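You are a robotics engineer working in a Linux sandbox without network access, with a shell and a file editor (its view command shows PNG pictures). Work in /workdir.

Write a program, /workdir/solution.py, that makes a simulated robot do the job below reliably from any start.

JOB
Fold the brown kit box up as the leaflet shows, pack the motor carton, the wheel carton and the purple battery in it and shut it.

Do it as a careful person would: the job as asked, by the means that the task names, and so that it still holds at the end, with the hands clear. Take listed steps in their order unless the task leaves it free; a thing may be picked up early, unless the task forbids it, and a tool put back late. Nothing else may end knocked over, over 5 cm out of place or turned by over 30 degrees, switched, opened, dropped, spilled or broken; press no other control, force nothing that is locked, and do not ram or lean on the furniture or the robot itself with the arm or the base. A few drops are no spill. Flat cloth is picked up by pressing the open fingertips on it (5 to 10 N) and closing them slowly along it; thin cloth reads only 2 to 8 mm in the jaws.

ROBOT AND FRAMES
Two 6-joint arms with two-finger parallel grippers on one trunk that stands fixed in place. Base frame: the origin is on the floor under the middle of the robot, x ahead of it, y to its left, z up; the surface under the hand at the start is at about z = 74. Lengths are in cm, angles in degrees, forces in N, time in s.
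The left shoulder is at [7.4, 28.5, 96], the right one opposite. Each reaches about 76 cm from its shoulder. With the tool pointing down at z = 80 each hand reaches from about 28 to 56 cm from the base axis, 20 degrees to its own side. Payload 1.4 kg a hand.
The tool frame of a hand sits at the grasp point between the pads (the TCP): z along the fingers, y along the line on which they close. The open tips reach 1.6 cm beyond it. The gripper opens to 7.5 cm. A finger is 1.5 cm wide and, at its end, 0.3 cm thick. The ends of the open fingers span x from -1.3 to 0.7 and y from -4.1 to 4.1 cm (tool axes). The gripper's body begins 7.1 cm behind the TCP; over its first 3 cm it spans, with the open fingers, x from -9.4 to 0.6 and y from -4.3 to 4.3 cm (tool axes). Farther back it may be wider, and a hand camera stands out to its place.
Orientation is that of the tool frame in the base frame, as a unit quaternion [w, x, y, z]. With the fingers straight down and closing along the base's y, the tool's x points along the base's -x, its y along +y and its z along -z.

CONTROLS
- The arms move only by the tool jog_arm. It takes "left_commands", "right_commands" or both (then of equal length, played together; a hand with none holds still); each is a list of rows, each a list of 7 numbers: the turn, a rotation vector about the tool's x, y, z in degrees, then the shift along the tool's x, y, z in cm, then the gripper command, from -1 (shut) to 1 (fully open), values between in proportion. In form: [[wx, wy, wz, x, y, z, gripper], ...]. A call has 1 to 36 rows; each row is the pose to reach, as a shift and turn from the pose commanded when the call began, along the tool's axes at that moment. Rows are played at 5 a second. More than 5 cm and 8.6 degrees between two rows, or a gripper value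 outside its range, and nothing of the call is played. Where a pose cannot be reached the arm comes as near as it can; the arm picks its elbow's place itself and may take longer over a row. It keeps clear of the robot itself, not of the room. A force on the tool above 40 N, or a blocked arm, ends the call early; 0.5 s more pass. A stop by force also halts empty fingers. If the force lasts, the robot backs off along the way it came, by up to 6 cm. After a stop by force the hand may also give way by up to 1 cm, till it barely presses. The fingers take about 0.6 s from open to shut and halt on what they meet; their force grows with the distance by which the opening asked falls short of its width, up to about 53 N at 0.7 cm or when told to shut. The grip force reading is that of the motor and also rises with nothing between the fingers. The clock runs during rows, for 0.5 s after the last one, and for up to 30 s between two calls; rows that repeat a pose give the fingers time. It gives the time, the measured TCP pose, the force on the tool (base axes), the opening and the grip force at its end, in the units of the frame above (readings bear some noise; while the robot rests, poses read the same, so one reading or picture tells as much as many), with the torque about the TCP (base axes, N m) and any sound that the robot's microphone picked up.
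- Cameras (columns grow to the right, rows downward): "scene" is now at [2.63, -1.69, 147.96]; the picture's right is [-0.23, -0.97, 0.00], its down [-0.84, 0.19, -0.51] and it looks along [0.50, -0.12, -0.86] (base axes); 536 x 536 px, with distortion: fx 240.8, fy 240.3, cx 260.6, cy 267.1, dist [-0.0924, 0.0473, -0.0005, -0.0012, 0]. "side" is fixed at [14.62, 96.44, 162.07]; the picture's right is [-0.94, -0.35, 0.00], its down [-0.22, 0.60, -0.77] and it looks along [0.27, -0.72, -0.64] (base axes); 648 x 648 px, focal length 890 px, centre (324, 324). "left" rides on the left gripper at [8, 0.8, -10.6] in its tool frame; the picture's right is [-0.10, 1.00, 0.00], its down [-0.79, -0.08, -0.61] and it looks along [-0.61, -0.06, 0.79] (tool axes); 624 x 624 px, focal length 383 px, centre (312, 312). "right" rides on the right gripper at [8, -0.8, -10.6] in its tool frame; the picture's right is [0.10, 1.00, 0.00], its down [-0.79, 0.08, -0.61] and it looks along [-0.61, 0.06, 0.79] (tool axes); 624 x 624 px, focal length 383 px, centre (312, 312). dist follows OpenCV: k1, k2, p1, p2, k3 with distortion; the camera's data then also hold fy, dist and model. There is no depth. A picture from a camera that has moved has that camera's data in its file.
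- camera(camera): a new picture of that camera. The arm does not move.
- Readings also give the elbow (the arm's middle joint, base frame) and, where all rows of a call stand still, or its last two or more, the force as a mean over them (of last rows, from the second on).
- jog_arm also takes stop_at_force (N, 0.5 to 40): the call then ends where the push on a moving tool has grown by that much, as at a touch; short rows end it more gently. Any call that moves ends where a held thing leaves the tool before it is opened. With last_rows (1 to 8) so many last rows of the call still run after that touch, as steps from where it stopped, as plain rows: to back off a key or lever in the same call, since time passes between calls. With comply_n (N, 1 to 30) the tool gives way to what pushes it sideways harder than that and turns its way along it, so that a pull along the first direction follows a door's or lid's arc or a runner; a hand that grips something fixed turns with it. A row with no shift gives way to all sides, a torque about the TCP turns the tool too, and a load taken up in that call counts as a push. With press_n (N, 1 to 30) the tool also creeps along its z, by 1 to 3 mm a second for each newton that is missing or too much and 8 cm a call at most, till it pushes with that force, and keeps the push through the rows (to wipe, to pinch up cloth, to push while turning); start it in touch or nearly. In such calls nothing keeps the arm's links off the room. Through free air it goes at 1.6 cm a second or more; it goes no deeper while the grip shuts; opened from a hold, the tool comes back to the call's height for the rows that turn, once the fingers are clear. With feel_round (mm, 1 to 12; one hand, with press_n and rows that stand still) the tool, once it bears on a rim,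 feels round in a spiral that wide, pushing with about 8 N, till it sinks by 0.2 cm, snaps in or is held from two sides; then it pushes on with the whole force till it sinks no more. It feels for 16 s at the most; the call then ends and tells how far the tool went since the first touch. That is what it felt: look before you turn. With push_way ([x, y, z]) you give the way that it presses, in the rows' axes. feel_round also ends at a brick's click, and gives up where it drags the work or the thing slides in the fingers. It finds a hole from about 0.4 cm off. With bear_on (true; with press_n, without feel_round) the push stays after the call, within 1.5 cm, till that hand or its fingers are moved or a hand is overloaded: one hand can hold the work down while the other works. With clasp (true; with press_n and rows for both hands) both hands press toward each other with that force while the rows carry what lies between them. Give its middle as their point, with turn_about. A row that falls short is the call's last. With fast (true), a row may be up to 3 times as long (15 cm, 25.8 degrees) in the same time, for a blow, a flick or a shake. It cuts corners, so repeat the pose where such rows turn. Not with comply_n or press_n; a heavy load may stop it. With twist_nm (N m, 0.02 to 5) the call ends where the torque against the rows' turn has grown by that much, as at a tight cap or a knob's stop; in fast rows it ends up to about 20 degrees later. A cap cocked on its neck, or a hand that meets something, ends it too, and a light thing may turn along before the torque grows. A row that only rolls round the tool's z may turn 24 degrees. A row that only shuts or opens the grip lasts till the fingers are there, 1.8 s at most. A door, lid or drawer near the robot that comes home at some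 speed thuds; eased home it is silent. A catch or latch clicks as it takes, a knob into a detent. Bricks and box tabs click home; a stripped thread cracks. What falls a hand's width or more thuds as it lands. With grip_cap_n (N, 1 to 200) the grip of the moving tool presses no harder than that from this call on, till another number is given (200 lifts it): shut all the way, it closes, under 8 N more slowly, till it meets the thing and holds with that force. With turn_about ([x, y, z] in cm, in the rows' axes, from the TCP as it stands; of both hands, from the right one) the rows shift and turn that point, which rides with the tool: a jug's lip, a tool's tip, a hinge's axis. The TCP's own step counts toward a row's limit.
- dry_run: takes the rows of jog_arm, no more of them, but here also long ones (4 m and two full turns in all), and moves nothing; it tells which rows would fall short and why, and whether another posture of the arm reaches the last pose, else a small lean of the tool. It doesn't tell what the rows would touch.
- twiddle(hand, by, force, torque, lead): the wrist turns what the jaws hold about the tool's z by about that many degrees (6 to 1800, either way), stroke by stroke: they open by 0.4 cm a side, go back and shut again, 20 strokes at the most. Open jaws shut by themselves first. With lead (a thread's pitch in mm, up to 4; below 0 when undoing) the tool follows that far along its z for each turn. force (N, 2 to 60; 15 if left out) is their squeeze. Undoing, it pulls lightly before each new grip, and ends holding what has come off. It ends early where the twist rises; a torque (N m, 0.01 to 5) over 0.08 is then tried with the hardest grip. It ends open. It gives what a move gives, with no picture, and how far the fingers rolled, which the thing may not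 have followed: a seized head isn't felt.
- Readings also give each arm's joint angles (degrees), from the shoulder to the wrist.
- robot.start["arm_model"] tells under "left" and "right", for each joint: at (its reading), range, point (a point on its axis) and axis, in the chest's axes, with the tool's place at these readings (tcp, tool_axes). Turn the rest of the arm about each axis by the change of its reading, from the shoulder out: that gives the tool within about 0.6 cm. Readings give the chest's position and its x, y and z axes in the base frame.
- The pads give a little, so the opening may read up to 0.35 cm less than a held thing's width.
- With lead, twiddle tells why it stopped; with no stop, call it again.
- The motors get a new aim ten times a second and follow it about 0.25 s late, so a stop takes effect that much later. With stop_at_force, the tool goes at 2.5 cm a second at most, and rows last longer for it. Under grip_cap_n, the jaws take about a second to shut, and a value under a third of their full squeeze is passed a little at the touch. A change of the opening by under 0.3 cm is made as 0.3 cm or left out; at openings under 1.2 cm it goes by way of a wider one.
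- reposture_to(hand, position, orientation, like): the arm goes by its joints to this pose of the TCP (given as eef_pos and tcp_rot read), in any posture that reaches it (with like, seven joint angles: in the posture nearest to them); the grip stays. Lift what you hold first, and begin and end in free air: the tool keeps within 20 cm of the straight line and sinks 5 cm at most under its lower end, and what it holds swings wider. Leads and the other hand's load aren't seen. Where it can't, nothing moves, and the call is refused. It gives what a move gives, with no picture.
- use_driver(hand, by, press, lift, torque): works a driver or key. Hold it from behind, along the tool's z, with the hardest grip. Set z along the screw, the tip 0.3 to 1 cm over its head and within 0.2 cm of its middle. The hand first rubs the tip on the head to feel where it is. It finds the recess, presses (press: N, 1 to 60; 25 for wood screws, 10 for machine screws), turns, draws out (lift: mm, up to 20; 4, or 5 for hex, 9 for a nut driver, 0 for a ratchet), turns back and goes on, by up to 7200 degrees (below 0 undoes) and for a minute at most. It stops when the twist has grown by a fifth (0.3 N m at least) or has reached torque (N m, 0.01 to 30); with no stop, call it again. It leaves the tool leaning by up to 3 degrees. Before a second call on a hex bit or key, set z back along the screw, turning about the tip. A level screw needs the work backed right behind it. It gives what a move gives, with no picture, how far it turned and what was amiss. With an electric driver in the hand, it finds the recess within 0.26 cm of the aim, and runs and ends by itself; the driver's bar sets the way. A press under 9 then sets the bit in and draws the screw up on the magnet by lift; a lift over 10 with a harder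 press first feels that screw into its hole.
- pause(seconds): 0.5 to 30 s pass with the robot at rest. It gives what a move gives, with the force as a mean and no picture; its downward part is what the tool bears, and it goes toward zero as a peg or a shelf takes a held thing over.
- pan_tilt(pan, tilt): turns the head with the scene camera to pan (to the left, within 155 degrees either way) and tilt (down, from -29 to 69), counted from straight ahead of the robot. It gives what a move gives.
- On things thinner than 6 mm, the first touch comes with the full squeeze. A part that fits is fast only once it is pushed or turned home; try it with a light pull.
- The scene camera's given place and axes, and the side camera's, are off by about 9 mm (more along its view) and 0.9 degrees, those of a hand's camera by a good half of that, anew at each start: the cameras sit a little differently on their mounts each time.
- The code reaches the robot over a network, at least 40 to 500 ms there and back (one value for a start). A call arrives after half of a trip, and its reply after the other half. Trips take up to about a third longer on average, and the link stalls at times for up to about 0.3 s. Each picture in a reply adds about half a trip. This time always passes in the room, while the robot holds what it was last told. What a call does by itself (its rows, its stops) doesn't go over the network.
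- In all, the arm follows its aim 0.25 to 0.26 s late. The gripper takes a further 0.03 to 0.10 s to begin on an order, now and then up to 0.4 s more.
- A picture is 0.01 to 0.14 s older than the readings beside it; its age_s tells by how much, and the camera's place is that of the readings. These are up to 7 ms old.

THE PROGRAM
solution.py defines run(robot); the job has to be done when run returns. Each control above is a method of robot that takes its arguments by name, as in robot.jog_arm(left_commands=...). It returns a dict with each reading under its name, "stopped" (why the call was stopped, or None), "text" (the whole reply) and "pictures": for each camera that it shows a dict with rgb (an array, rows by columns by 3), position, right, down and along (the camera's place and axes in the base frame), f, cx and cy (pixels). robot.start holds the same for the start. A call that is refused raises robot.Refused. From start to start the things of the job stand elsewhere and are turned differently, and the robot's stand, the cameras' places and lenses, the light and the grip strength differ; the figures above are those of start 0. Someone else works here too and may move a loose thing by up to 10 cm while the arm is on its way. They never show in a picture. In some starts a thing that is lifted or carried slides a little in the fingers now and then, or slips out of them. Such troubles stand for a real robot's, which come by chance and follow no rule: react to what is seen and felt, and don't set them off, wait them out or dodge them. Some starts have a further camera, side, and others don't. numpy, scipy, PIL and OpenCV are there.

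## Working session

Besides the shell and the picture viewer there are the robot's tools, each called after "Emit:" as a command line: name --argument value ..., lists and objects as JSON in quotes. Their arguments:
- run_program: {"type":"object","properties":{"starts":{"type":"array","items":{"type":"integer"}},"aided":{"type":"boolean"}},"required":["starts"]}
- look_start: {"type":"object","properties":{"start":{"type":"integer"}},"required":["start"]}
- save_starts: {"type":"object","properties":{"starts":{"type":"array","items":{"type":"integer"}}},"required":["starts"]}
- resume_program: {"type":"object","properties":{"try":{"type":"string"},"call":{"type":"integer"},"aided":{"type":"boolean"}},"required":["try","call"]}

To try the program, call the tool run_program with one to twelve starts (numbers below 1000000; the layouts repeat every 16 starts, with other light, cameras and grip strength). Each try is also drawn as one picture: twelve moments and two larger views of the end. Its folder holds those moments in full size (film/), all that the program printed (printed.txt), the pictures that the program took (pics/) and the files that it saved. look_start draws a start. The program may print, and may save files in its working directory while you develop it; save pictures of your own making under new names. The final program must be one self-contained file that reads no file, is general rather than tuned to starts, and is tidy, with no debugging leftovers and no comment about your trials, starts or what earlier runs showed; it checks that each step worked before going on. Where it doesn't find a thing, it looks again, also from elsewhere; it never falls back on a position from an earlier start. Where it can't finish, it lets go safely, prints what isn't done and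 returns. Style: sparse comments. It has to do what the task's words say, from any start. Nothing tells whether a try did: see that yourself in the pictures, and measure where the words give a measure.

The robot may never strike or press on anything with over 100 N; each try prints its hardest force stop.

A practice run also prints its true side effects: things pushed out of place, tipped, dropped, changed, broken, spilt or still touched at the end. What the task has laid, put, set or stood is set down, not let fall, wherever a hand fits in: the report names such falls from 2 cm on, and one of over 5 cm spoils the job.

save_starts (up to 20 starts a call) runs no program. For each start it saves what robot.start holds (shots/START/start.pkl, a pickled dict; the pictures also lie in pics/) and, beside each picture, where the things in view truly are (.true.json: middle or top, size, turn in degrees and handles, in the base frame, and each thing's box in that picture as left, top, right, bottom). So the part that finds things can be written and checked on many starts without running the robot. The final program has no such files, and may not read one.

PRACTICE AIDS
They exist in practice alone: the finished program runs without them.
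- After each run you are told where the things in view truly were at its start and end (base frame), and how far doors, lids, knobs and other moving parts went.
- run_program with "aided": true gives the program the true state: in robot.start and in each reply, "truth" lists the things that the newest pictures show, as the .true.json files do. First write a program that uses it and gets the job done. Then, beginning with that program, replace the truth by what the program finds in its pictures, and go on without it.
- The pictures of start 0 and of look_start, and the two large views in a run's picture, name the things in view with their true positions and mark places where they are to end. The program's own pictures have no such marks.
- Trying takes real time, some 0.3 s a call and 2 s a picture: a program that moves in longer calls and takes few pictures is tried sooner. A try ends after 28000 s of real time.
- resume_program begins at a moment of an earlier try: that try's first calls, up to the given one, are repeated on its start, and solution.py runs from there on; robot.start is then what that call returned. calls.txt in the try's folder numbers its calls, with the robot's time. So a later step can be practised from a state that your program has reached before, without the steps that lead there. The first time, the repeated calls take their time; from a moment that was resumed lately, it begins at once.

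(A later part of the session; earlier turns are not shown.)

```bash
cd /workdir && cat dev/job.py
```

```text
OTHER = {'left': 'right', 'right': 'left'}
WORKER = {'left': 'right', 'right': 'left'}  # the hand that folds each side wall
P = {}  #DEV
SLIP = 1.15  # the fingertips travel that much farther than the card they drag
LOCKED = {'front wall': 89.5, 'wall top': 84.2, 'inner wall': 95.5, 'left side': 91, 'right side': 91, 'left front ear': 89.6, 'right front ear': 89.6}
sin, cos = lambda a: math.sin(math.radians(a)), lambda a: math.cos(math.radians(a))


class Crease:
    """A crease in the box's frame at a place along it, with the way out along the flat panel and the way it folds."""
    def __init__(s, box, name, along, length):
        parent, hinge, _ = PANELS[name]
        R, t = frames(box.angles)[parent]
        n = V(*hinge[2:], 0)
        s.o = R @ (V(hinge[0], hinge[1], CARD / 2) + abs(np.cross(n, Z)) * along) + t
        s.n, s.up, s.length, s.name = R @ n, R @ Z, length, name
        s.t = np.cross(s.n, s.up)

    def way(s, angle):
        return s.n * cos(angle) + s.up * sin(angle)

    def at(s, angle, radius=None):
        """A point on the outer face of the panel, folded that far."""
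        return s.o + s.way(angle) * (radius or s.length) - s.way(angle + 90) * CARD / 2


def leaning(hand, degrees, out=0):
    """The fingers lean away from the other hand and close across the box."""
    return tool(V(math.tan(math.radians(out)), -SIDE[hand] * math.tan(math.radians(degrees)), -1), SIDE[hand] * Y)


def drag(body, box, goal):
    """Slides the blank under a fingertip of each hand, a limited way towards the goal."""
    table = body.table
    middle = lambda place: V(*Box(*place).at(0, 7.4, 0)[:2], place[2])
    here, way = middle(box.place), middle(goal) - middle(box.place)
    way[2] = (way[2] + 180) % 360 - 180
    way[2] = np.clip(way[2], -36, 36)
    span = np.abs(np.array([(12, 20), (8, 26.5)]) @ [abs(cos(here[2] + way[2])), abs(sin(here[2] + way[2]))]).max()
    if span > 21:
        way[0] = np.clip(table.things[abs(table.things[:, 1] - here[1]) < 14, 0].min(initial=80) - 30, table.edge + 8, 42) - here[0]
    way[:2] *= min(1, 12 / max(np.linalg.norm(way[:2]), 1))
    stages = [Box(*(m[:2] - rot(Z, m[2])[:2, 1] * 7.4), m[2]) for m in (here + way * t for t in np.linspace(0, SLIP, 5))]
    spots = [(u, v) for u in (-4, 0, 4) for v in (-6, 0, 6, 12, 18, 24)]
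    spots += [(u, v) for u in (-11.5, 11.5) for v in (-4, 4) if abs(box.place[2]) > 45]
    choices = {}
    for h in HANDS:
        R = tool(V(0.15, -0.3 * SIDE[h], -1), -X)
        tracks = [[Aim(b.at(*spot, CARD), R) for b in stages] for spot in spots]
        choices[h] = [t for t in tracks if all(a.p[0] > table.edge + 2 and body.arm[h].free(body.arm[h].reachable(a, 7)) for a in t[::2])]
    merit = lambda pair: min(24, *(a.p[1] - b.p[1] for a, b in zip(*pair))) + 0.2 * min(20, *(body.arm[h].room(a) for h, t in zip(HANDS, pair) for a in t[::4]))
    pair = max(itertools.product(*choices.values()), key=merit, default=None)
    if pair is None:
        raise Trouble('the blank is out of reach')
    paths = {}
    for h, track in zip(HANDS, pair):
        a, b = track[0], track[-1]
        pull = 7 * (0.5 * (b.p - a.p) / max(np.linalg.norm(b.p - a.p), 1) - Z)
        paths[h] = [a.shifted(7 * Z), a, a.but(F=-7 * Z), *(t.but(F=pull) for t in track), b.but(F=pull), b.but(F=-7 * Z), b, b.shifted(4 * Z)]
    body.swing(**{h: p[0] for h, p in paths.items()})
    body.go(**{h: p[1:-2] for h, p in paths.items()}, step=1)
    box.move(*(box.place + (stages[-1].place - box.place) / SLIP))
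    state(body, box, 'dragged', *HANDS)  #DEV
    body.go(**{h: p[-2:] for h, p in paths.items()}, step=1)


def holder(box, hand, u, v, lean=40, turn=0, gap=4.0):
    """The aim that sets a hand on the card and presses it down lightly."""
    return box.aim((u, v, CARD), rot(Z, turn) @ leaning(hand, lean), gap, -9 * Z, V(0.6, 0, 1.6))


def push(body, hand, aims, hold, press=18, **options):
    """One hand goes through the aims while the other holds the card down against it; both end with a light load."""
    held = [hold.but(F=-press * Z - a.F * (0.6, 0.6, 0)) for a in aims[:-1]]
    body.go(**{hand: aims, OTHER[hand]: held + [hold]}, **options)


def land(body, hand, aims, hold):
    """Brings one hand down through the aims and sets the other on the card."""
    body.swing(**{hand: aims[0].eased(5 * Z), OTHER[hand]: hold.eased(5 * Z)})
    body.go(**{hand: aims, OTHER[hand]: [hold.eased(), hold]}, step=1.2)


def leave(body, rise=6):
    body.go(**{h: [a.aim.eased(), a.aim.eased(rise * Z)] for h, a in body.arm.items()}, step=1.5)


def start_far_side(body, box, along=2.9):
    """Starts the far wall's crease by pushing on the edge of its back ear: bent up, the ear is a lever."""
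    c, gap = Crease(box, 'right side', 8.33, 4.55), 5.0
    R = rot(c.t, -8) @ leaning('left', 32)
    pad = V(0.6, np.sign(R[:, 1] @ c.n) * gap / 2, 1.6)

    def aim(wall, ear, inward, across, below=0.0):
        edge = c.at(wall) + along * (Y * cos(ear) + c.way(wall + 90) * sin(ear))
        return box.aim(edge - below * Z, R, gap, c.way(wall + 90) * across - c.way(wall) * inward, pad)
    hold = holder(box, 'right', -6.5, 7.3 + along, 35, -40)
    out = box.R @ c.n
    beside = aim(0, 0, 0, -2).shifted(0.6 * out)
    engage = [aim(0, 0, 4, -4)] + [aim(0, 0, 8, -5)] * 3 + [aim(0, 0, 8, -1)]
    land(body, 'left', [beside.eased(Z), beside], hold)
    state(body, box, 'landed', 'left')  #DEV
    if box.angles['right back ear'] < 12:
        push(body, 'left', engage + [aim(3, 7, 7, 1), aim(8, 24, 6, 2), aim(10, 50, 5, 2), aim(10, 50, 0, 0).shifted(Z)], hold, step=0.7)
        state(body, box, 'ear', 'left')  #DEV
        body.go(left=[aim(10, 50, 0, 0).shifted(2 * out + Z), beside.eased(Z + 0.3 * out), beside], step=1.2)
        state(body, box, 'again', 'left')  #DEV
    sweep = [aim(wall, ear, 9.5, 2.2, 0.5) for wall, ear in ((6, 20), (12, 32), (20, 42), (30, 45), (45, 45), (45, 45))]
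    push(body, 'left', engage + sweep + [aim(35, 45, 0, 0).shifted(out)], hold, step=0.6)
    state(body, box, 'start', 'left')  #DEV
    body.go(left=aim(25, 45, 0, 0).shifted(2.5 * out), right=[hold.eased(), hold.eased(V(0, -3, 3))])
    leave(body)
    box.angles.update({'right side': 16, 'right back ear': 18})


def raise_side(body, box, side):
    """Sweeps a started side wall up with a pad against its edge, far enough to be gripped."""
    hand, name = WORKER[side], side + ' side'
    s = SIDE[hand]
    c = Crease(box, name, 2.5 * s, 4.8)
    first = box.angles[name]
    depth = min(c.at(first)[2], 1.3)

    def aim(a):
        gap = np.interp(a, (20, 45, 70), (6, 3.2, 2.4))
        R = rot(c.t, -4 if s > 0 else -12) @ leaning(hand, 32, np.interp(a, (20, 60), (8, 16)) if s > 0 else 0)
        slope = min(np.interp(a - first, (0, 12), (-25 if first < 16 else -5, 14)), 90 - a)
        force = c.way(180 - slope) * np.interp(a, (25, 50, 90, 110), (8, 6.5, 6.5, 7.5))
        return box.aim(c.at(a) - Z * np.interp(a, (40, 90), (depth, 1.3)), R, gap, force, V(0.6, np.sign(R[:, 1] @ c.n) * gap / 2, 1.6))
    hold = holder(box, OTHER[hand], -5 * s, -2.2 * s, 38, -25 if s > 0 else -5)
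    beside = aim(first).eased(0.7 * box.R @ c.n)
    land(body, hand, [beside.shifted(Z), beside], hold)
    angles = np.r_[first, first, np.arange(first, 45, 4), np.arange(50, 111, 10), 110, 110]
    push(body, hand, [aim(a) for a in angles] + [aim(95).eased()], hold, step=0.9)
    state(body, box, 'sweep', hand)  #DEV
    body.go(**{hand: [aim(a).eased() for a in (80, 65, 50)]})
    leave(body)
    box.angles[name] = 50


def wall_grip(box, side, angle, v=7.9, lean=22, tilt=0.0, hand='left'):
    """A hand shut on a side wall, with the floor tilted up about the near crease."""
    wall, near = Crease(box, side + ' side', v, 4.8), Crease(box, 'left side', v, 4.8)
    foot = near.o + rot(wall.t, tilt) @ (wall.o - near.o)
    return box.aim(foot + wall.way(angle) * 2.3, rot(wall.t, angle - 90) @ leaning(hand, lean), 0, -2 * Z, V(0.6, 0, 1.6))


def take_wall(body, box, side, angle, hand='left', **where):
    """The jaws come down astride a leaning wall and draw it upright; only under a force limit do they follow it that far."""
    grip, now = wall_grip(box, side, angle, hand=hand, **where), box.angles[side + ' side']
    out, low = 4.8 * cos(now), max(4.8 * sin(now) - 2.5, 0.6)
    around = grip.eased(box.R @ V(-SIDE[side] * (out / 2 - 2.3 * cos(angle) - 0.1), 0, low - 2.3)).but(gap=abs(out) + 3.5)
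    body.swing(**{OTHER[hand]: overlook(box, OTHER[hand]).shifted(0, -9 * SIDE[hand], 0)})
    body.swing(**{hand: around.shifted(7 * Z)})
    body.go(**{hand: around}, step=1)
    body.go(**{hand: around.but(gap=abs(out) + 1)}, rows=2)
    body.go(**{hand: grip}, hold=3, grip_cap_n=50)
    body.go(**{hand: grip}, grip_cap_n=200)
    state(body, box, 'pinched', hand)  #DEV
    if not pinching(body, hand):
        raise Trouble(f'the {side} side was missed')
    return grip


def set_crease(body, seconds=30):
    """A crease that is held shut for a while springs back less."""
    body.call('pause', seconds=seconds)


def bend_side(body, box, side):
    """Bends a side wall far over with the wrist, so that it springs back to upright. The box is turned as the wrist needs it."""
    hand, top = WORKER[side], 152 + 2 * SIDE[side]
    arm, where = body.arm[hand], dict(hand=hand, v=2.5 * SIDE[hand], lean=10 if hand == 'left' else 41)

    def roll(change):
        b = box.moved(*(box.place + change))
        grips = (wall_grip(b, side, a, **where).but(F=-4 * Z) for a in np.arange(top - 64, top + 1, 4))
        fits = not change.any() or body.table.gap(b.place, (-14, -19), (10, 34)) > 0 and b.place[0] > body.table.edge + 7
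        return list(itertools.takewhile(lambda grip: arm.free(grip, 3), grips)) if fits else []
    changes = [V(x, 0, yaw) for x, yaw in itertools.product((0, -2, 2, 4), (0, -4, -8, -12, -16, 5))]
    over = max(map(roll, sorted(changes, key=lambda c: abs(c) @ (1, 0, 0.4))), key=len)
    upright = take_wall(body, box, side, 88, **where)
    body.go(**{hand: [upright, *over]}, hold=2)
    state(body, box, f'over {top - 68 + 4 * len(over):.0f}', hand)  #DEV
    set_crease(body)
    state(body, box, 'held', hand)  #DEV
    body.go(**{hand: [*over[::-1], upright]})
    let_go(body, hand, 3.5)
    box.angles.update({side + ' side': 88, side + ' front ear': -15, side + ' back ear': -15 if side == 'left' else -4})


def tow(body, box, goal):
    """Moves the box by its far wall."""
    where = dict(v=2.5, lean=15)
    take_wall(body, box, 'right', 88, **where)
    beyond = goal + np.clip(goal - box.place, -0.4, 0.4)
    body.go(left=[wall_grip(b, 'right', 88, **where) for b in box.way_to(beyond)], hold=2)
    box.move(*goal)
    let_go(body, 'left')


def let_go(body, hand, gap=3.0):
    aim = body.arm[hand].aim.eased()
    body.go(**{hand: [aim, aim.but(gap=gap), aim.but(gap=gap), aim.but(gap=gap).shifted(-6 * aim.R[:, 2])]}, rows=2)


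def pinching(body, hand):
    return 0.1 < body.arm[hand].gap < 0.5


def start_near_side(body, box, tilt=70):
    """Holds the near wall on the table and swings the rest of the blank up about its crease."""
    hold = box.aim((-10.9, -3, CARD), leaning('right', 20, np.interp(box.place[0], (34.5, 37), (5, 12))), 0, -15 * Z, V(0.6, 0, 1.6))
    take_wall(body, box, 'right', 90)
    body.swing(right=hold.eased(5 * Z))
    body.go(right=[hold.eased(), hold.but(F=-9 * Z)], step=1.2)
    swing = [wall_grip(box, 'right', 90 + t / 3, tilt=t).eased() for t in np.linspace(0, tilt, 8)]
    body.go(left=swing, right=hold, hold=4)
    state(body, box, 'tilted', *HANDS)  #DEV
    body.go(left=swing[:2:-1], right=hold)
    body.go(right=[hold.eased(), hold.eased(V(-2, -3, 5))], step=1.2)
    body.go(left=swing[2::-1])
    state(body, box, 'down', *HANDS)  #DEV
    let_go(body, 'left')
    box.angles['left side'] = 28


def swing_ear(body, box, name, top=168):
    """Swings an ear in over the floor with a shut hand, well past square so that it stays there."""
    hand = 'right' if 'front' in name else 'left'
    first = box.angles[name]
    c = Crease(box, name, 0, 4.2)
    c.o = c.o + c.t * (2.0 - c.o[2]) / c.t[2]
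    R = leaning(hand, 31)

    def aim(a, push=1.5, clear=0.0, radius=4.2):
        towards = c.way(a + 90)
        reach = max((R @ V(x, y, 0)) @ towards for x in (0.6, -1.6) for y in (0.6, -0.6))
        return box.aim(c.at(a, radius) - towards * (reach + clear), R, 0, towards * push, V(0, 0, 1.6))
    beside = aim(first, 0, 2.0)
    body.swing(**{hand: beside.shifted(7 * Z)})
    body.go(**{hand: beside}, step=1.2)
    body.go(**{hand: [aim(a) for a in np.r_[np.arange(first, top, 12), top, top, top]]}, step=1.2)
    state(body, box, 'ear', hand)  #DEV
    back = [aim(a, push, radius=radius) for a, push, radius in ((150, 1, 3.6), (125, 0.6, 3.2), (100, 0, 3.1), (75, 0, 3.1))]
    body.go(**{hand: back + [back[-1].shifted(7 * Z)]}, step=1.5)
    box.angles[name] = 90


def flatten(body, box, name):
    """Presses the front or back wall down on the table, since the ears pass only just above it."""
    hand, c = 'right' if 'front' in name else 'left', Crease(box, name, 0, 4.2)
    down = [box.aim(c.at(a) + CARD * Z, tool(V(0.3, -0.2 * SIDE[hand], -1), -X)) for a in np.linspace(box.angles[name], 0, 3)]
    body.swing(**{hand: down[0].shifted(8 * Z)})
    body.go(**{hand: down + [down[-1].but(F=-11 * Z)] * 6 + [down[-1], down[-1].shifted(8 * Z)]}, step=1.2)
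    box.angles[name] = 0


def fold_front_ear(body, box, side):
    if box.angles['front wall'] > 8 or box.tries['fold front ear ' + side] > 1:
        flatten(body, box, 'front wall')
    take_wall(body, box, side, 82, v=5.5, lean=32)
    swing_ear(body, box.folded({side + ' side': 82}), side + ' front ear')
    body.go(left=wall_grip(box, side, 94, v=5.5, lean=32), hold=2)
    let_go(body, 'left')
    box.angles.update({side + ' side': 88, side + ' front ear': 90})


def start_front(body, box, tilt=38):
    """Holds the front wall on the table and swings the rest of the box up about its crease."""
    hold = box.aim((2, -12.0, CARD), leaning('right', 36, 6), 0, -13 * Z, V(0.6, 0, 1.6))
    grip = take_wall(body, box, 'right', 90, v=5.5, lean=36)
    body.swing(right=hold.eased(8 * Z))
    body.go(right=[hold.eased(), hold.but(F=-9 * Z)], step=1.2)
    swing = [grip.eased().about(box.at(0, -8.65, 0), box.R @ X, t) for t in np.linspace(0, tilt, 6)]
    body.go(left=swing, right=hold, hold=3)
    state(body, box, 'tilted', *HANDS)  #DEV
    body.go(left=swing[:2:-1], right=hold)
    body.go(right=[hold.eased(), hold.eased(V(0, -5, 8))], step=1.2)
    body.go(left=swing[2::-1] + [grip])
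    state(body, box, 'down', *HANDS)  #DEV
    let_go(body, 'left')
    box.angles['front wall'] = 18


def on_flap(box, wall, top, inner, radius, force=0.0, slope=None, room=None, lean=20):
    """The right hand's inner fingertip on the inner wall; with room, the outer one stands that far from the front wall."""
    c = Crease(box.folded({'front wall': wall, 'wall top': top}), 'inner wall', 0, 4.45)
< truncated lines 291-299 >
...  return box.aim(tip, R, gap, along * force, V(-0.2, np.sign(R[1, 1]) * (gap / 2 + 0.3 * (total < 160)), 1.6))


def roll_front(body, box):
    """Pushes the front wall upright, rolls the inner wall over the ears, and squeezes the two till the tabs click."""
    wall, top, inner = (box.angles[n] for n in ('front wall', 'wall top', 'inner wall'))
    hold = holder(box, 'left', 0, 3, 38, 0)
    beside = on_flap(box, wall, top, inner, 2.7).shifted(-2 * box.R @ Y)
    land(body, 'right', [beside.eased(2 * Z), beside], hold)
    up = [on_flap(box, a, top + 3, inner + 3, 2.3, 3, room=np.interp(a, (35, 85), (0, 5)) if a > 35 else None) for a in np.arange(wall, 86, 10)]
    over = [on_flap(box, 91, a, 8, 2.2, 4.5, -a * 1.05, 4.6 - a / 25) for a in (10, 25, 40, 55) if a > top]
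    down = [on_flap(box, 91, *row) for row in (
        (70, 9, 2.3, 5.5, -72, 1.8), (85, 10, 2.4, 6.5, -80, 0.9), (92, 22, 2.6, 7, -80, 0.3), (94, 32, 2.8, 7, -75, 0.1, 15),
        (96, 42, 3.3, 6, -70, 0, 8), (96, 52, 4.2, 5, -70, 0, 3))]
    push(body, 'right', up + over + down + down[-1:] * 2, hold, step=0.6)
    sink_fingers(body, box, (2.8, 4), (3.3, 12), (3.8, 16))
    seat_tabs(body, box, 0.5)
    leave(body)


def astride(box, height, gap=0.0):
    return box.aim((0, -8.3, height), tool(V(0.04, 0, -1), -X), gap, V(0, 0, 0), V(-0.2, 0, 1.6))


def sink_fingers(body, box, *stages):
    """Works the inner fingertip down past the inner wall's edge, with wider jaws and a harder push at each stage."""
    for gap, force in stages:
        body.go(right=astride(box, 0.5, gap).shifted((gap / 2 - 0.5) * box.R @ Y).but(F=-force * Z), rows=3, hold=2)
        state(body, box, 'low', 'right')  #DEV
        if box.local(body.arm['right'].place())[2] < 1.15:
            break


def seat_tabs(body, box, height):
    """Squeezes the doubled wall and strokes it downward with a light grip, till both tabs have clicked."""
    arm = body.arm['right']
    for _ in range(5):
        body.go(right=astride(box, height), rows=4, hold=3)
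        state(body, box, 'shut', 'right')  #DEV
        if arm.gap > 1.3:
            height = 0.5
            sink_fingers(body, box, (3.3, 14), (3.8, 18))
            continue
        arm.aim.gap = arm.gap
        body.go(right=astride(box, 0.5, arm.gap).but(F=-14 * Z), hold=5)
        state(body, box, 'seat', 'right')  #DEV
        if body.clicks >= 2 or arm.gap < 0.5:
            break
        height = 3.0
        body.go(right=[astride(box, 0.5, 1.6), astride(box, height, 1.6)], rows=2)
    height = box.local(arm.place())[2]
    body.go(right=[astride(box, height, arm.aim.gap), astride(box, height, OPEN), astride(box, 11, OPEN)], rows=3)
    box.angles.update(LOCKED)


def lock_front(body, box):
    body.swing(right=astride(box, 9, 4))
    body.go(right=astride(box, 3.2, 3), step=1.2)
    seat_tabs(body, box, 3.2)


def box_grip(box):
    return box.aim((1, -8.3, 1.2), tool(V(0.36, 0, -1), -X), 0, -3 * Z, V(-0.2, 0, 1.6))


def slide(body, box, *goal):
    """Moves the box that the right hand holds over the table; the goal may include a tilt."""
    path = [box_grip(b) for b in box.way_to(goal)]
    box.move(*goal)
    body.go(right=path, hold=2)


@contextlib.contextmanager
def holding(body, box, goal=None):
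    """The right hand shuts on the doubled front wall and moves the box to the goal. Whatever happens then, it sets the box down again."""
    grip = box_grip(box)
    body.swing(right=grip.eased(7 * Z).but(gap=4))
    body.go(right=grip.eased().but(gap=4), step=1.2)
    body.go(right=grip, hold=4, grip_cap_n=200)
    state(body, box, 'taken', 'right')  #DEV
    if not 0.55 < body.arm['right'].gap < 1.35 or np.linalg.norm(body.arm['right'].place() - grip.p) > 2.5:
        raise Trouble('the front wall was missed')
    try:
        if goal is not None:
            slide(body, box, *goal)
        yield
    except Trouble:
        body.recover(['left'])
        body.arm['right'].aim = body.arm['right'].aim.but(gap=0)
        raise
    finally:
        if box.tilt:
            slide(body, box, *box.place)
        let_go(body, 'right', 4)


def move_box(body, box, goal):
    with holding(body, box, goal):
        pass


def lid_place(body, box):
    return body.table.spot(box, 39, 10, 13.5, (-12, -14), (14, 34))


def fold_back_ears(body, box):
    with holding(body, box, lid_place(body, box)):
        flatten(body, box, 'back wall')
        for side in HANDS:
            if box.angles[side + ' back ear'] < 84:
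                swing_ear(body, box, side + ' back ear')


def flap_grip(box, angles, slant=38):
    """The left hand shut on the lid's flap, from its free edge."""
    box = box.folded(angles)
    c = Crease(box, 'lid flap', 0, 3.95)
    way = c.way(box.angles['lid flap'])
    return box.aim(c.o + 1.3 * way, tool(X * sin(slant) - way * cos(slant), -X), 0, (0, 0, 0), V(-0.2, 0, 1.6))


def slope(box):
    return box.angles['back wall'] + box.angles['lid']


def take_flap(body, box):
    """Tips the box forward as far as it takes to get the lid off the table, and shuts the left hand on the flap."""
    if slope(box) + box.angles['lid flap'] < 28:
        slide(body, box, *box.place, 33 - slope(box) - box.angles['lid flap'])
    first = flap_grip(box, {'back wall': box.angles['back wall'] - box.tilt / 12})
    body.swing(left=first.shifted(-5 * first.R[:, 2] + 6 * Z).but(gap=OPEN))
    body.go(left=[first.shifted(-5 * first.R[:, 2]).but(gap=OPEN), first.but(gap=OPEN)], step=1.2)
    body.go(left=first, rows=5, hold=3)
    state(body, box, 'pinched', *HANDS)  #DEV
    if not pinching(body, 'left'):
        raise Trouble('the flap was missed')


def lead_flap(body, box, path, **options):
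    """Both hands go through rows of tilt, back wall, lid and flap angles and a pull."""
    boxes = [box.moved(*box.place, row[0]) for row in path]
    pulls = [flap_grip(b, dict(zip(('back wall', 'lid', 'lid flap'), row[1:4]))).but(F=b.R @ V(0, -1, 3) * row[4]) for b, row in zip(boxes, path)]
    body.go(left=pulls, right=[box_grip(b) for b in boxes], **options)
    box.move(*box.place, path[-1][0])


def raise_back(body, box):
    with holding(body, box, lid_place(body, box)):
        take_flap(body, box)
        rows = (0.6, 16, 9, 0, 0), (0.25, 30, 18, 0, 0), (0, 42, 26, 0, 0), (0, 58, 30, -5, 0.5), (0, 78, 34, -14, 1)
        lead_flap(body, box, [(box.tilt * share, *row) for share, *row in rows], hold=2)
        state(body, box, 'up', *HANDS)  #DEV
        lead_flap(body, box, [(0, 56, 28, 0, 0), (0, 38, 10, 0, 0)])
        let_go(body, 'left', 5)
    box.angles.update({'back wall': 36, 'lid': 4, 'lid flap': 0})


def fold_flap(body, box, top=124):
    with holding(body, box, lid_place(body, box)):
        take_flap(body, box)
        lead_flap(body, box, [(0, 33, 5, a, 0) for a in np.linspace(box.angles['lid flap'], top, 11)], hold=2)
        set_crease(body, 15)
        state(body, box, 'flap', *HANDS)  #DEV
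        lead_flap(body, box, [(0, 33, 5, a, 0) for a in np.linspace(top, 76, 4)])
        let_go(body, 'left', 4)
    box.angles.update({'back wall': 35, 'lid': 4, 'lid flap': 73})


def wing_grip(box, side, angle, slant, least=0, gap=0.0, clear=0.0):
    """The left hand's outer pad on a wing of the lid, from the wing's upper end. The jaws are rolled by the least angle or more."""
    c, up = Crease(box, side + ' lid wing', 26, 3.95), frames(box.angles)['lid'][0] @ Y
    way = c.way(max(angle, least))
    R = tool(-up * cos(slant) - way * sin(slant), -way)
    pad = V(0.6, -np.sign(R[:, 1] @ c.way(angle + 90)) * gap / 2, 1.6)
    return box.aim(c.o + 2.2 * c.way(angle) - clear * c.way(angle + 90), R, gap, (0, 0, 0), pad)


def wing_roll(arm, box, side, top=112):
    """The merit of the best roll of a wing that is in reach, the way of the open jaws to it, and the grips along the roll."""
    now, best, room = box.angles[side + ' lid wing'], (0, [], []), 3 + 3 * box.tries[f'fold wing {side}']
    for skip, slant in itertools.product((0, 15, 30, 45), (14, 4, 28, 40, -6)):
        first = now + skip
        around = wing_grip(box, side, now, slant, first, 6, 3 * cos(skip))
        approach = [around.shifted(-4.5 * around.R[:, 2]), around]
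        if top - skip / 4 > best[0] + 2 and all(arm.free(aim, room) for aim in approach):
            angles = np.linspace(first, top, 10)
            grips = list(itertools.takewhile(lambda grip: arm.free(grip, 5), (wing_grip(box, side, a, slant) for a in angles)))
            if grips and angles[len(grips) - 1] - skip / 4 > best[0]:
                approach += [wing_grip(box, side, a, slant, first, 3) for a in np.linspace(now, first, 3)]
                best = angles[len(grips) - 1] - skip / 4, approach, grips
    return best


def wing_place(body, box, side):
    """The place and tilt of the box at which the left wrist can roll that wing; None if it stands about as well."""
    table = body.table
    merit = lambda b: wing_roll(body.arm['left'], b, side)[0] - abs(b.place - box.place) @ (0.5, 0.2, 0.25) - b.tilt / 4
    places = [box.moved(*p, max(steep - slope(box), 0)) for *p, steep in itertools.product((*range(35, 44, 3), box.place[0]), (6, 10), (0, 9, 18), (38, 50))]
    places = [b for b in places if table.gap(b.place, (-10, -10), (10, 10)) > 0 and b.place[0] > table.edge + 9 and b.outline()[:, 0].min() > STAND[0] + 1.5]
    if not places:
        raise Trouble('there is no room to turn the box')
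    best = max(places, key=merit)
    print('wing place', side, V(*best.place, best.tilt, merit(best), merit(box)).round())  #DEV
    return V(*best.place, best.tilt) if merit(best) > merit(box) + 3 else None


def fold_wing(body, box, side):
    """Shuts the left hand on a wing and rolls the wrist."""
    with holding(body, box, wing_place(body, box, side)):
        _, approach, grips = wing_roll(body.arm['left'], box, side)
        if not grips:
            raise Trouble(f'the {side} wing is out of reach')
        body.swing(left=approach[0])
        body.go(left=approach[1:], step=1.2)
        body.go(left=grips[0], hold=3, grip_cap_n=50)
        body.go(left=grips[0], grip_cap_n=200)
        state(body, box, f'pinched {len(grips)}', 'left')  #DEV
        if not pinching(body, 'left'):
            raise Trouble(f'the {side} wing was missed')
        body.go(left=grips, right=box_grip(box).but(F=-10 * Z), hold=2)
        set_crease(body, 10)
        state(body, box, 'wing', *HANDS)  #DEV
        body.go(left=grips[::-1][:6])
        let_go(body, 'left', 4)
    box.angles[side + ' lid wing'] = 56


def press_wing(body, box, side):
    """One fingertip pins the lid to the table, and the shutting jaws draw the other over the wing and press it flat."""
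    inward = X * SIDE[side]

    def aim(gap, down=0.0, share=0.0, pin=3.6):
        lean = np.interp(gap, (1.8, 3.0, 5, OPEN), (14, 28, 29, 11))
        R = tool(-inward * sin(lean) - Z * cos(lean), Y)
        lid, place = frames({n: box.angles[n] * share for n in ('back wall', 'lid')})['lid']
        force = down * (np.interp(gap, (2, 3.5, 5, 6.5), (0, 0.15, 0.15, 0)) * inward - Z)
        return box.aim(lid @ (V(0, 22.5, CARD) - pin * inward) + place, R, gap, force, V(0, np.sign(R[:, 1] @ inward) * gap / 2, 1.6))
    wide = max(2.9 + 3.95 * cos(box.angles[side + ' lid wing']), 3.6)
    with holding(body, box, lid_place(body, box)):
        body.swing(left=aim(OPEN, 0, 1, wide).shifted(8 * Z))
        hover = [aim(OPEN, 0, share, pin).shifted(0.7 * Z) for share, pin in ((1, wide), (0.5, wide), (0, wide), (0, 3.3))]
        body.go(left=hover, step=1.2, hold=2)
        body.go(left=[aim(OPEN), aim(OPEN, 14)], hold=1)
        state(body, box, 'pinned', 'left')  #DEV
        over = [aim(gap, 22) for gap in np.arange(7, 1.7, -0.4)]
        body.go(left=over + over[-1:] * 5 + [aim(1.8, 12)])
        state(body, box, 'pressed', 'left')  #DEV
        body.go(left=[aim(gap, 10) for gap in (3, 4, 5, 6, OPEN)] + [aim(OPEN), aim(OPEN).shifted(9 * Z)])
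    box.angles.update({side + ' lid wing': 96, 'back wall': 1, 'lid': 1})


def on_lid(box, back, lid, radius, force=0.0, ahead=0.0):
    """The left hand's shut fingertips on the outside of the lid."""
    c = Crease(box.folded({'back wall': back}), 'lid', 0, radius)
    lean = np.interp(box.tilt + back + lid, (50, 100, 180), (58, 48, 25)) + box.tilt
    R = rot(X, -lean) @ tool(V(0.5, 0, -1), -X)
    return box.aim(c.at(lid) - 0.3 * c.way(lid + 90), R, 0, force * c.way(lid + 90) - ahead * Y, V(-0.2, 0, 1.6))


def round_lid(box, aim):
    """The left hand drawn back from the lid, and from there raised upright above it."""
    back = aim.eased(rot(Z, box.place[2]) @ V(0, 7, 2))
    return back, back.shifted(10 * Z).but(R=tool(V(0.2, -0.4, -1), -X))


def shoehorn(box, lean):
    """The right hand astride the front wall: the outer finger is a stop for the box, the back of the inner one leads the flap in."""
    R, gap = rot(X, lean) @ tool(V(0.3, 0, -1), -X), 1.22 + lean / 40
    return box.aim((1, -8.9, 4.2), R, gap, Y, V(-0.2, -np.sign(R[1, 1]) * gap / 2, 1.6))


def shut_lid(body, box):
    """Pushes the lid over from behind, by short moves so as to notice a jam. The shoehorn is steepened once the flap has met it."""
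    back, lid = box.angles['back wall'], box.angles['lid']
    height = lambda: box.local(body.arm['left'].place())[2]
    horn = shoehorn(box, 35)
    body.swing(right=horn.eased(box.R @ V(0, -3, 6)))
    body.go(right=[horn.eased(box.R @ V(0, -1, 0.5)), horn.eased()], step=1)
    behind = on_lid(box, back - 10, lid, 14)
    body.swing(left=round_lid(box, behind)[1])
    body.go(left=[round_lid(box, behind)[0], behind])
    up = [on_lid(box, *row) for row in ((back + 8, lid + 4, 13, 1), (58, 20, 10, 1.5), (74, 21, 6.5, 2.5), (90, 22, 4.2, 3.5)) if row[0] > back]
    body.go(left=up, right=horn, step=1.2, hold=2)
    state(body, box, 'up', *HANDS)  #DEV
    body.go(left=[on_lid(box, 90, a, radius, 4, 1.5) for a, radius in ((32, 4.3), (42, 4.8), (51, 5.6), (58, 6.5))], step=0.7, hold=2)
    state(body, box, 'down', *HANDS)  #DEV
    clear = bool(height() < 10.1)
    for lean, angle, force in ((35, 65, 4), (27, 72, 7), (19, 77, 10), (19, 81, 14), (13, 82, 19)) * clear:
        horn = shoehorn(box, lean)
        body.go(left=on_lid(box, 90, angle, 6.5, force, 1.5), right=horn, rows=3, hold=2)
        state(body, box, f'lean {lean} {force}', *HANDS)  #DEV
        if height() < 6.4:
            body.go(left=on_lid(box, 90, 90, 6.5, 12), right=horn.eased(-2.7 * horn.R[:, 2]), rows=6, hold=3)
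            state(body, box, 'pressed', *HANDS)  #DEV
            leave(body, 10)
            box.angles.update({'back wall': 88, 'lid': 93, 'lid flap': 86})
            return
    body.go(left=[on_lid(box, *row) for row in ((90, 60, 6.5), (90, 28, 6.5), (70, 20, 9), (45, 10, 13))])
    body.go(left=list(round_lid(box, body.arm['left'].aim)), right=horn.eased(-8 * horn.R[:, 2]))
    box.angles.update({'back wall': 50, 'lid': 38 if clear else 22})
    raise Trouble('the lid jammed')
```

```bash
cd /workdir && sed -n 286,302p dev/job.py; cat dev/main.py dev/pack.py
```

```text
def on_flap(box, wall, top, inner, radius, force=0.0, slope=None, room=None, lean=20):
    """The right hand's inner fingertip on the inner wall; with room, the outer one stands that far from the front wall."""
    c = Crease(box.folded({'front wall': wall, 'wall top': top}), 'inner wall', 0, 4.45)
    front, total = Crease(box, 'front wall', 0, 4.8), wall + top + inner
    R = rot(X, lean) @ tool(V(0.04, 0, -1), -X)
    across = R[:, 1] * np.sign(R[1, 1])
    facing = inner + max(80 - total, 0)
    tip = c.at(inner) - (4.45 - radius) * c.way(facing)
    normal = front.way(wall + 90)
    gap = 0.0 if room is None else np.clip(((tip - front.at(wall)) @ normal + room) / (across @ normal), 0, OPEN)
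    along = c.way(facing + 90) if slope is None else Y * cos(slope) + Z * sin(slope)
    return box.aim(tip, R, gap, along * force, V(-0.2, np.sign(R[1, 1]) * (gap / 2 + 0.3 * (total < 160)), 1.6))


def roll_front(body, box):


def shut(box):
    return slope(box) > 172 and box.angles['back wall'] > 80


def tray_place(body, box):
    """Where the blank should lie for the next fold, with room for the hands; None if it lies well."""
    near, far = box.angles['left side'], box.angles['right side']
    room = (-14, -20 if min(near, far) < 72 else -22.5), (np.interp(far, (35, 50, 75), (17, 15.5, 13.2)), 34)
    return body.table.spot(box, 38.5, 12, 8 if far < 72 and near < 12 else 13.5, *room)


def tray_step(body, box):
    """The next step while the front wall is not rolled over."""
    A, goal = box.angles, tray_place(body, box)
    if goal is not None:
        return tow if A['right side'] > 72 else drag, goal
    for side, start in (('right', start_far_side), ('left', start_near_side)):
        if A[side + ' side'] < 12:
            return start,
        if A[side + ' side'] < 86 - 3 * box.tries['bend side ' + side] and A[side + ' front ear'] < 45:
            return raise_side if A[side + ' side'] < 36 else bend_side, side
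    for side in HANDS:
        if A[side + ' front ear'] < 83 - 3 * box.tries['fold front ear ' + side]:
            return fold_front_ear, side
    return (start_front,) if A['front wall'] < 10 else (roll_front,)


def lid_step(body, box):
    """The next step till the lid is ready to be shut."""
    A = box.angles
    if min(A['left back ear'], A['right back ear']) < (84 if box.tries['fold back ears'] < 3 and A['back wall'] < 15 else 78):
        return fold_back_ears,
    for side in HANDS:
        if A[side + ' lid wing'] < 42:
            return (raise_back,) if slope(box) < 25 or A['lid flap'] > 30 else (fold_wing, side)
    for side in HANDS:
        if A[side + ' lid wing'] < 89.5:
            return press_wing, side
    if slope(box) < 25:
        return raise_back,
    if A['lid flap'] < 58:
        return fold_flap,


def packing_step(body, box, items):
    goal = body.table.spot(box, 38, 7, 11, (-12, -14), (14, 30))
    if goal is not None:
        return move_box, goal
    for item in items:
        if not item.packed(box):
            return pack, item, items
    return shut_lid,


def next_step(body, box, items):
    if box.angles['inner wall'] < 85:
        return tray_step(body, box)
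    if body.clicks < 2 and box.tries['lock front'] < 2:
        return lock_front,
    if not shut(box):
        return lid_step(body, box) or packing_step(body, box, items)


def work(body):
    box = survey(body)
    items = [Item(name) for name in ITEMS]
    proceed(body, box, items)


def proceed(body, box, items):
    while step := next_step(body, box, items):
        action, *arguments = step
        name = ' '.join([action.__name__.replace('_', ' ')] + [str(a) for a in arguments if isinstance(a, (str, Item))])
        box.tries[name] += 1
        box.shoves = box.shoves + 1 if action in (drag, tow, move_box) else 0
        if box.tries[name] > (20 if box.shoves else 8 if action is start_far_side else 5):
            raise Trouble(f'could not {name}')
        if begin_step(body, box, name, arguments, items): return  #DEV
        before, trouble = dict(box.angles), False
        try:
            action(body, box, *arguments)
        except Trouble as why:
            print(f'{name}: {why}')
            body.recover()
            box.move(*box.place)
            trouble = True
        views = look(body, box, before, trouble)
        if box.angles['lid flap'] > 45 and not shut(box):
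            for item in items:
                if not item.sight(views, body.table) and box.tries['pack ' + item.name] < 3:
                    item.foot = None


SPOTS = {'motor carton': (3.8, 0.8), 'wheel carton': (-3.4, 3.2), 'purple battery': (-3.4, -2.8)}


def item_grip(point, heading, tilt, gap, side=0.0):
    """The jaws about a thing on the surface at that point, with the fingers pointing along the heading and down."""
    ahead = rot(Z, heading) @ X
    return Aim(point + 1.15 * Z, rot(ahead, side) @ tool(ahead * sin(tilt) - Z * cos(tilt), -ahead), gap, at=V(-0.2, 0, 1.0))


def crowding(grip, obstacles):
    """How many of the points lie where the fingers go."""
    x, y, z = ((obstacles - grip.tcp) @ grip.R).T
    return ((z < 1.9) & (x < 1.1) & (x > 0.93 * z - 3.2) & (abs(abs(y) - grip.gap / 2 - 0.25) < 0.7)).sum()


def choose_grip(arm, item, obstacles):
    """The grip on the thing that is in reach, least crowded and least askew, and the width that it shuts on."""
    options = []
    for quarter, tilt, side, spare in itertools.product(range(4), (22, 29, 36), (0, 9, -9, 18, -18), (2.4, 1.2)):
        width = item.size[1 - quarter % 2]
        grip = item_grip(item.foot, item.yaw + 90 * quarter, tilt, min(width + spare, OPEN), side)
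        room = min(arm.room(grip), arm.room(grip.shifted(8 * Z)))
        cost = abs(side) / 9 + (tilt - 22) / 14 + 0.2 * width + 2 * (width > 5.5) - spare + max(12 - room, 0) / 3
        cost += 2 * min(crowding(grip, obstacles), 3) + 5 * (not arm.free(grip)) + 0.5 * (np.linalg.norm(rotvec(arm.aim.R.T @ grip.R)) > 25)
        options.append((cost, len(options), grip, width))
    return min(options)[2:]


def choose_spot(box, item, width, others):
    """The free place in the box that is nearest to the one meant for the thing."""
    half, taken = V(width, item.size[:2].sum() - width) / 2, box.local(others)[:, :2]
    shifts = np.array(list(itertools.product(np.arange(-10, 10.1, 0.5), repeat=2)))
    spots = [p for p in SPOTS[item.name] + shifts if (abs(p - (0, 0.4)) + half < (7.3, 6.1)).all()]
    cost = lambda p: (abs(taken - p) < half + (1.5, 0.7)).all(1).sum() + 0.1 * np.linalg.norm(p - SPOTS[item.name])
    return box.at(*min(spots, key=cost), CARD)


def find(body, box, item):
    """Looks over the table from several places till the thing shows."""
    for x, y, heading in (33, -27, 0), (30, -30, -35), (41, -22, 10), (30, -8, 20), (*box.at(0, -12, 0)[:2], 80):
        ahead = rot(Z, heading) @ X
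        body.swing(right=Aim((x, y, TABLE + 22), tool(0.25 * ahead - Z, -ahead), OPEN))
        if item.sight([body.view('right'), body.view('scene')], body.table):
            return
    raise Trouble(f'the {item} was not found')


def approach(body, box, item, others):
    """Brings the right hand over the thing till it is seen to lie where the fingers will go down."""
    arm, walls, fill = body.arm['right'], box.outline(), 0
    for _ in range(6):
        if item.foot is None:
            find(body, box, item)
        grip, width = choose_grip(arm, item, np.vstack([walls[walls[:, 2] > TABLE + 1.2], others]))
        above = grip.shifted(-3 * grip.R[:, 2] + 5 * Z)
        if fill > 0.3 and np.linalg.norm(arm.aim.tcp - above.tcp) < 2.5 and np.linalg.norm(rotvec(arm.aim.R.T @ above.R)) < 25:
            return grip, width
        body.swing(right=above.but(gap=OPEN))
        fill = item.sight([body.view('right')], body.table)
        if not fill:
            item.foot = None
    raise Trouble(f'the {item} could not be made out')


def pack(body, box, item, items):
    arm = body.arm['right']
    others = np.vstack([np.zeros((0, 3))] + [other.top() for other in items if other is not item and other.foot is not None])
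    grip, width = approach(body, box, item, others)
    if item.packed(box):
        return
    item.laid, held = False, grip.but(gap=0)
    holds = lambda: abs(arm.gap - width + 0.1) < 0.7
    body.go(right=[grip.shifted(4 * Z), grip], step=1.2, hold=1)
    body.go(right=held, hold=6, grip_cap_n=30)
    state(body, box, f'gripped {width}', 'right')  #DEV
    spot = choose_spot(box, item, width, others)
    down = item_grip(spot, box.place[2] + 90, 24, 0)
    try:
        for aims, options in (held.shifted(7 * Z), {}), (down.shifted(7.5 * Z), {'by_joints': True}), ([down.shifted(Z), down.but(F=-3 * Z)], {'step': 0.8}):
            if holds():
                body.go(right=aims, hold=2, **options)
    except Trouble:
        if holds():
            body.go(right=[arm.aim.but(gap=0).shifted(2 * Z), held.shifted(7 * Z), held], hold=2)
        raise
    state(body, box, 'set', 'right')  #DEV
    if not holds():
        raise Trouble(f'the {item} is not in the fingers')
    free = down.but(gap=min(width + 1.4, OPEN))
    body.go(right=[down, free, free, free.shifted(4 * Z), free.shifted(8 * Z)], rows=2, grip_cap_n=200)
    item.foot, item.yaw, item.laid = spot, box.place[2] + 90 * (width == item.size[1]), True
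```

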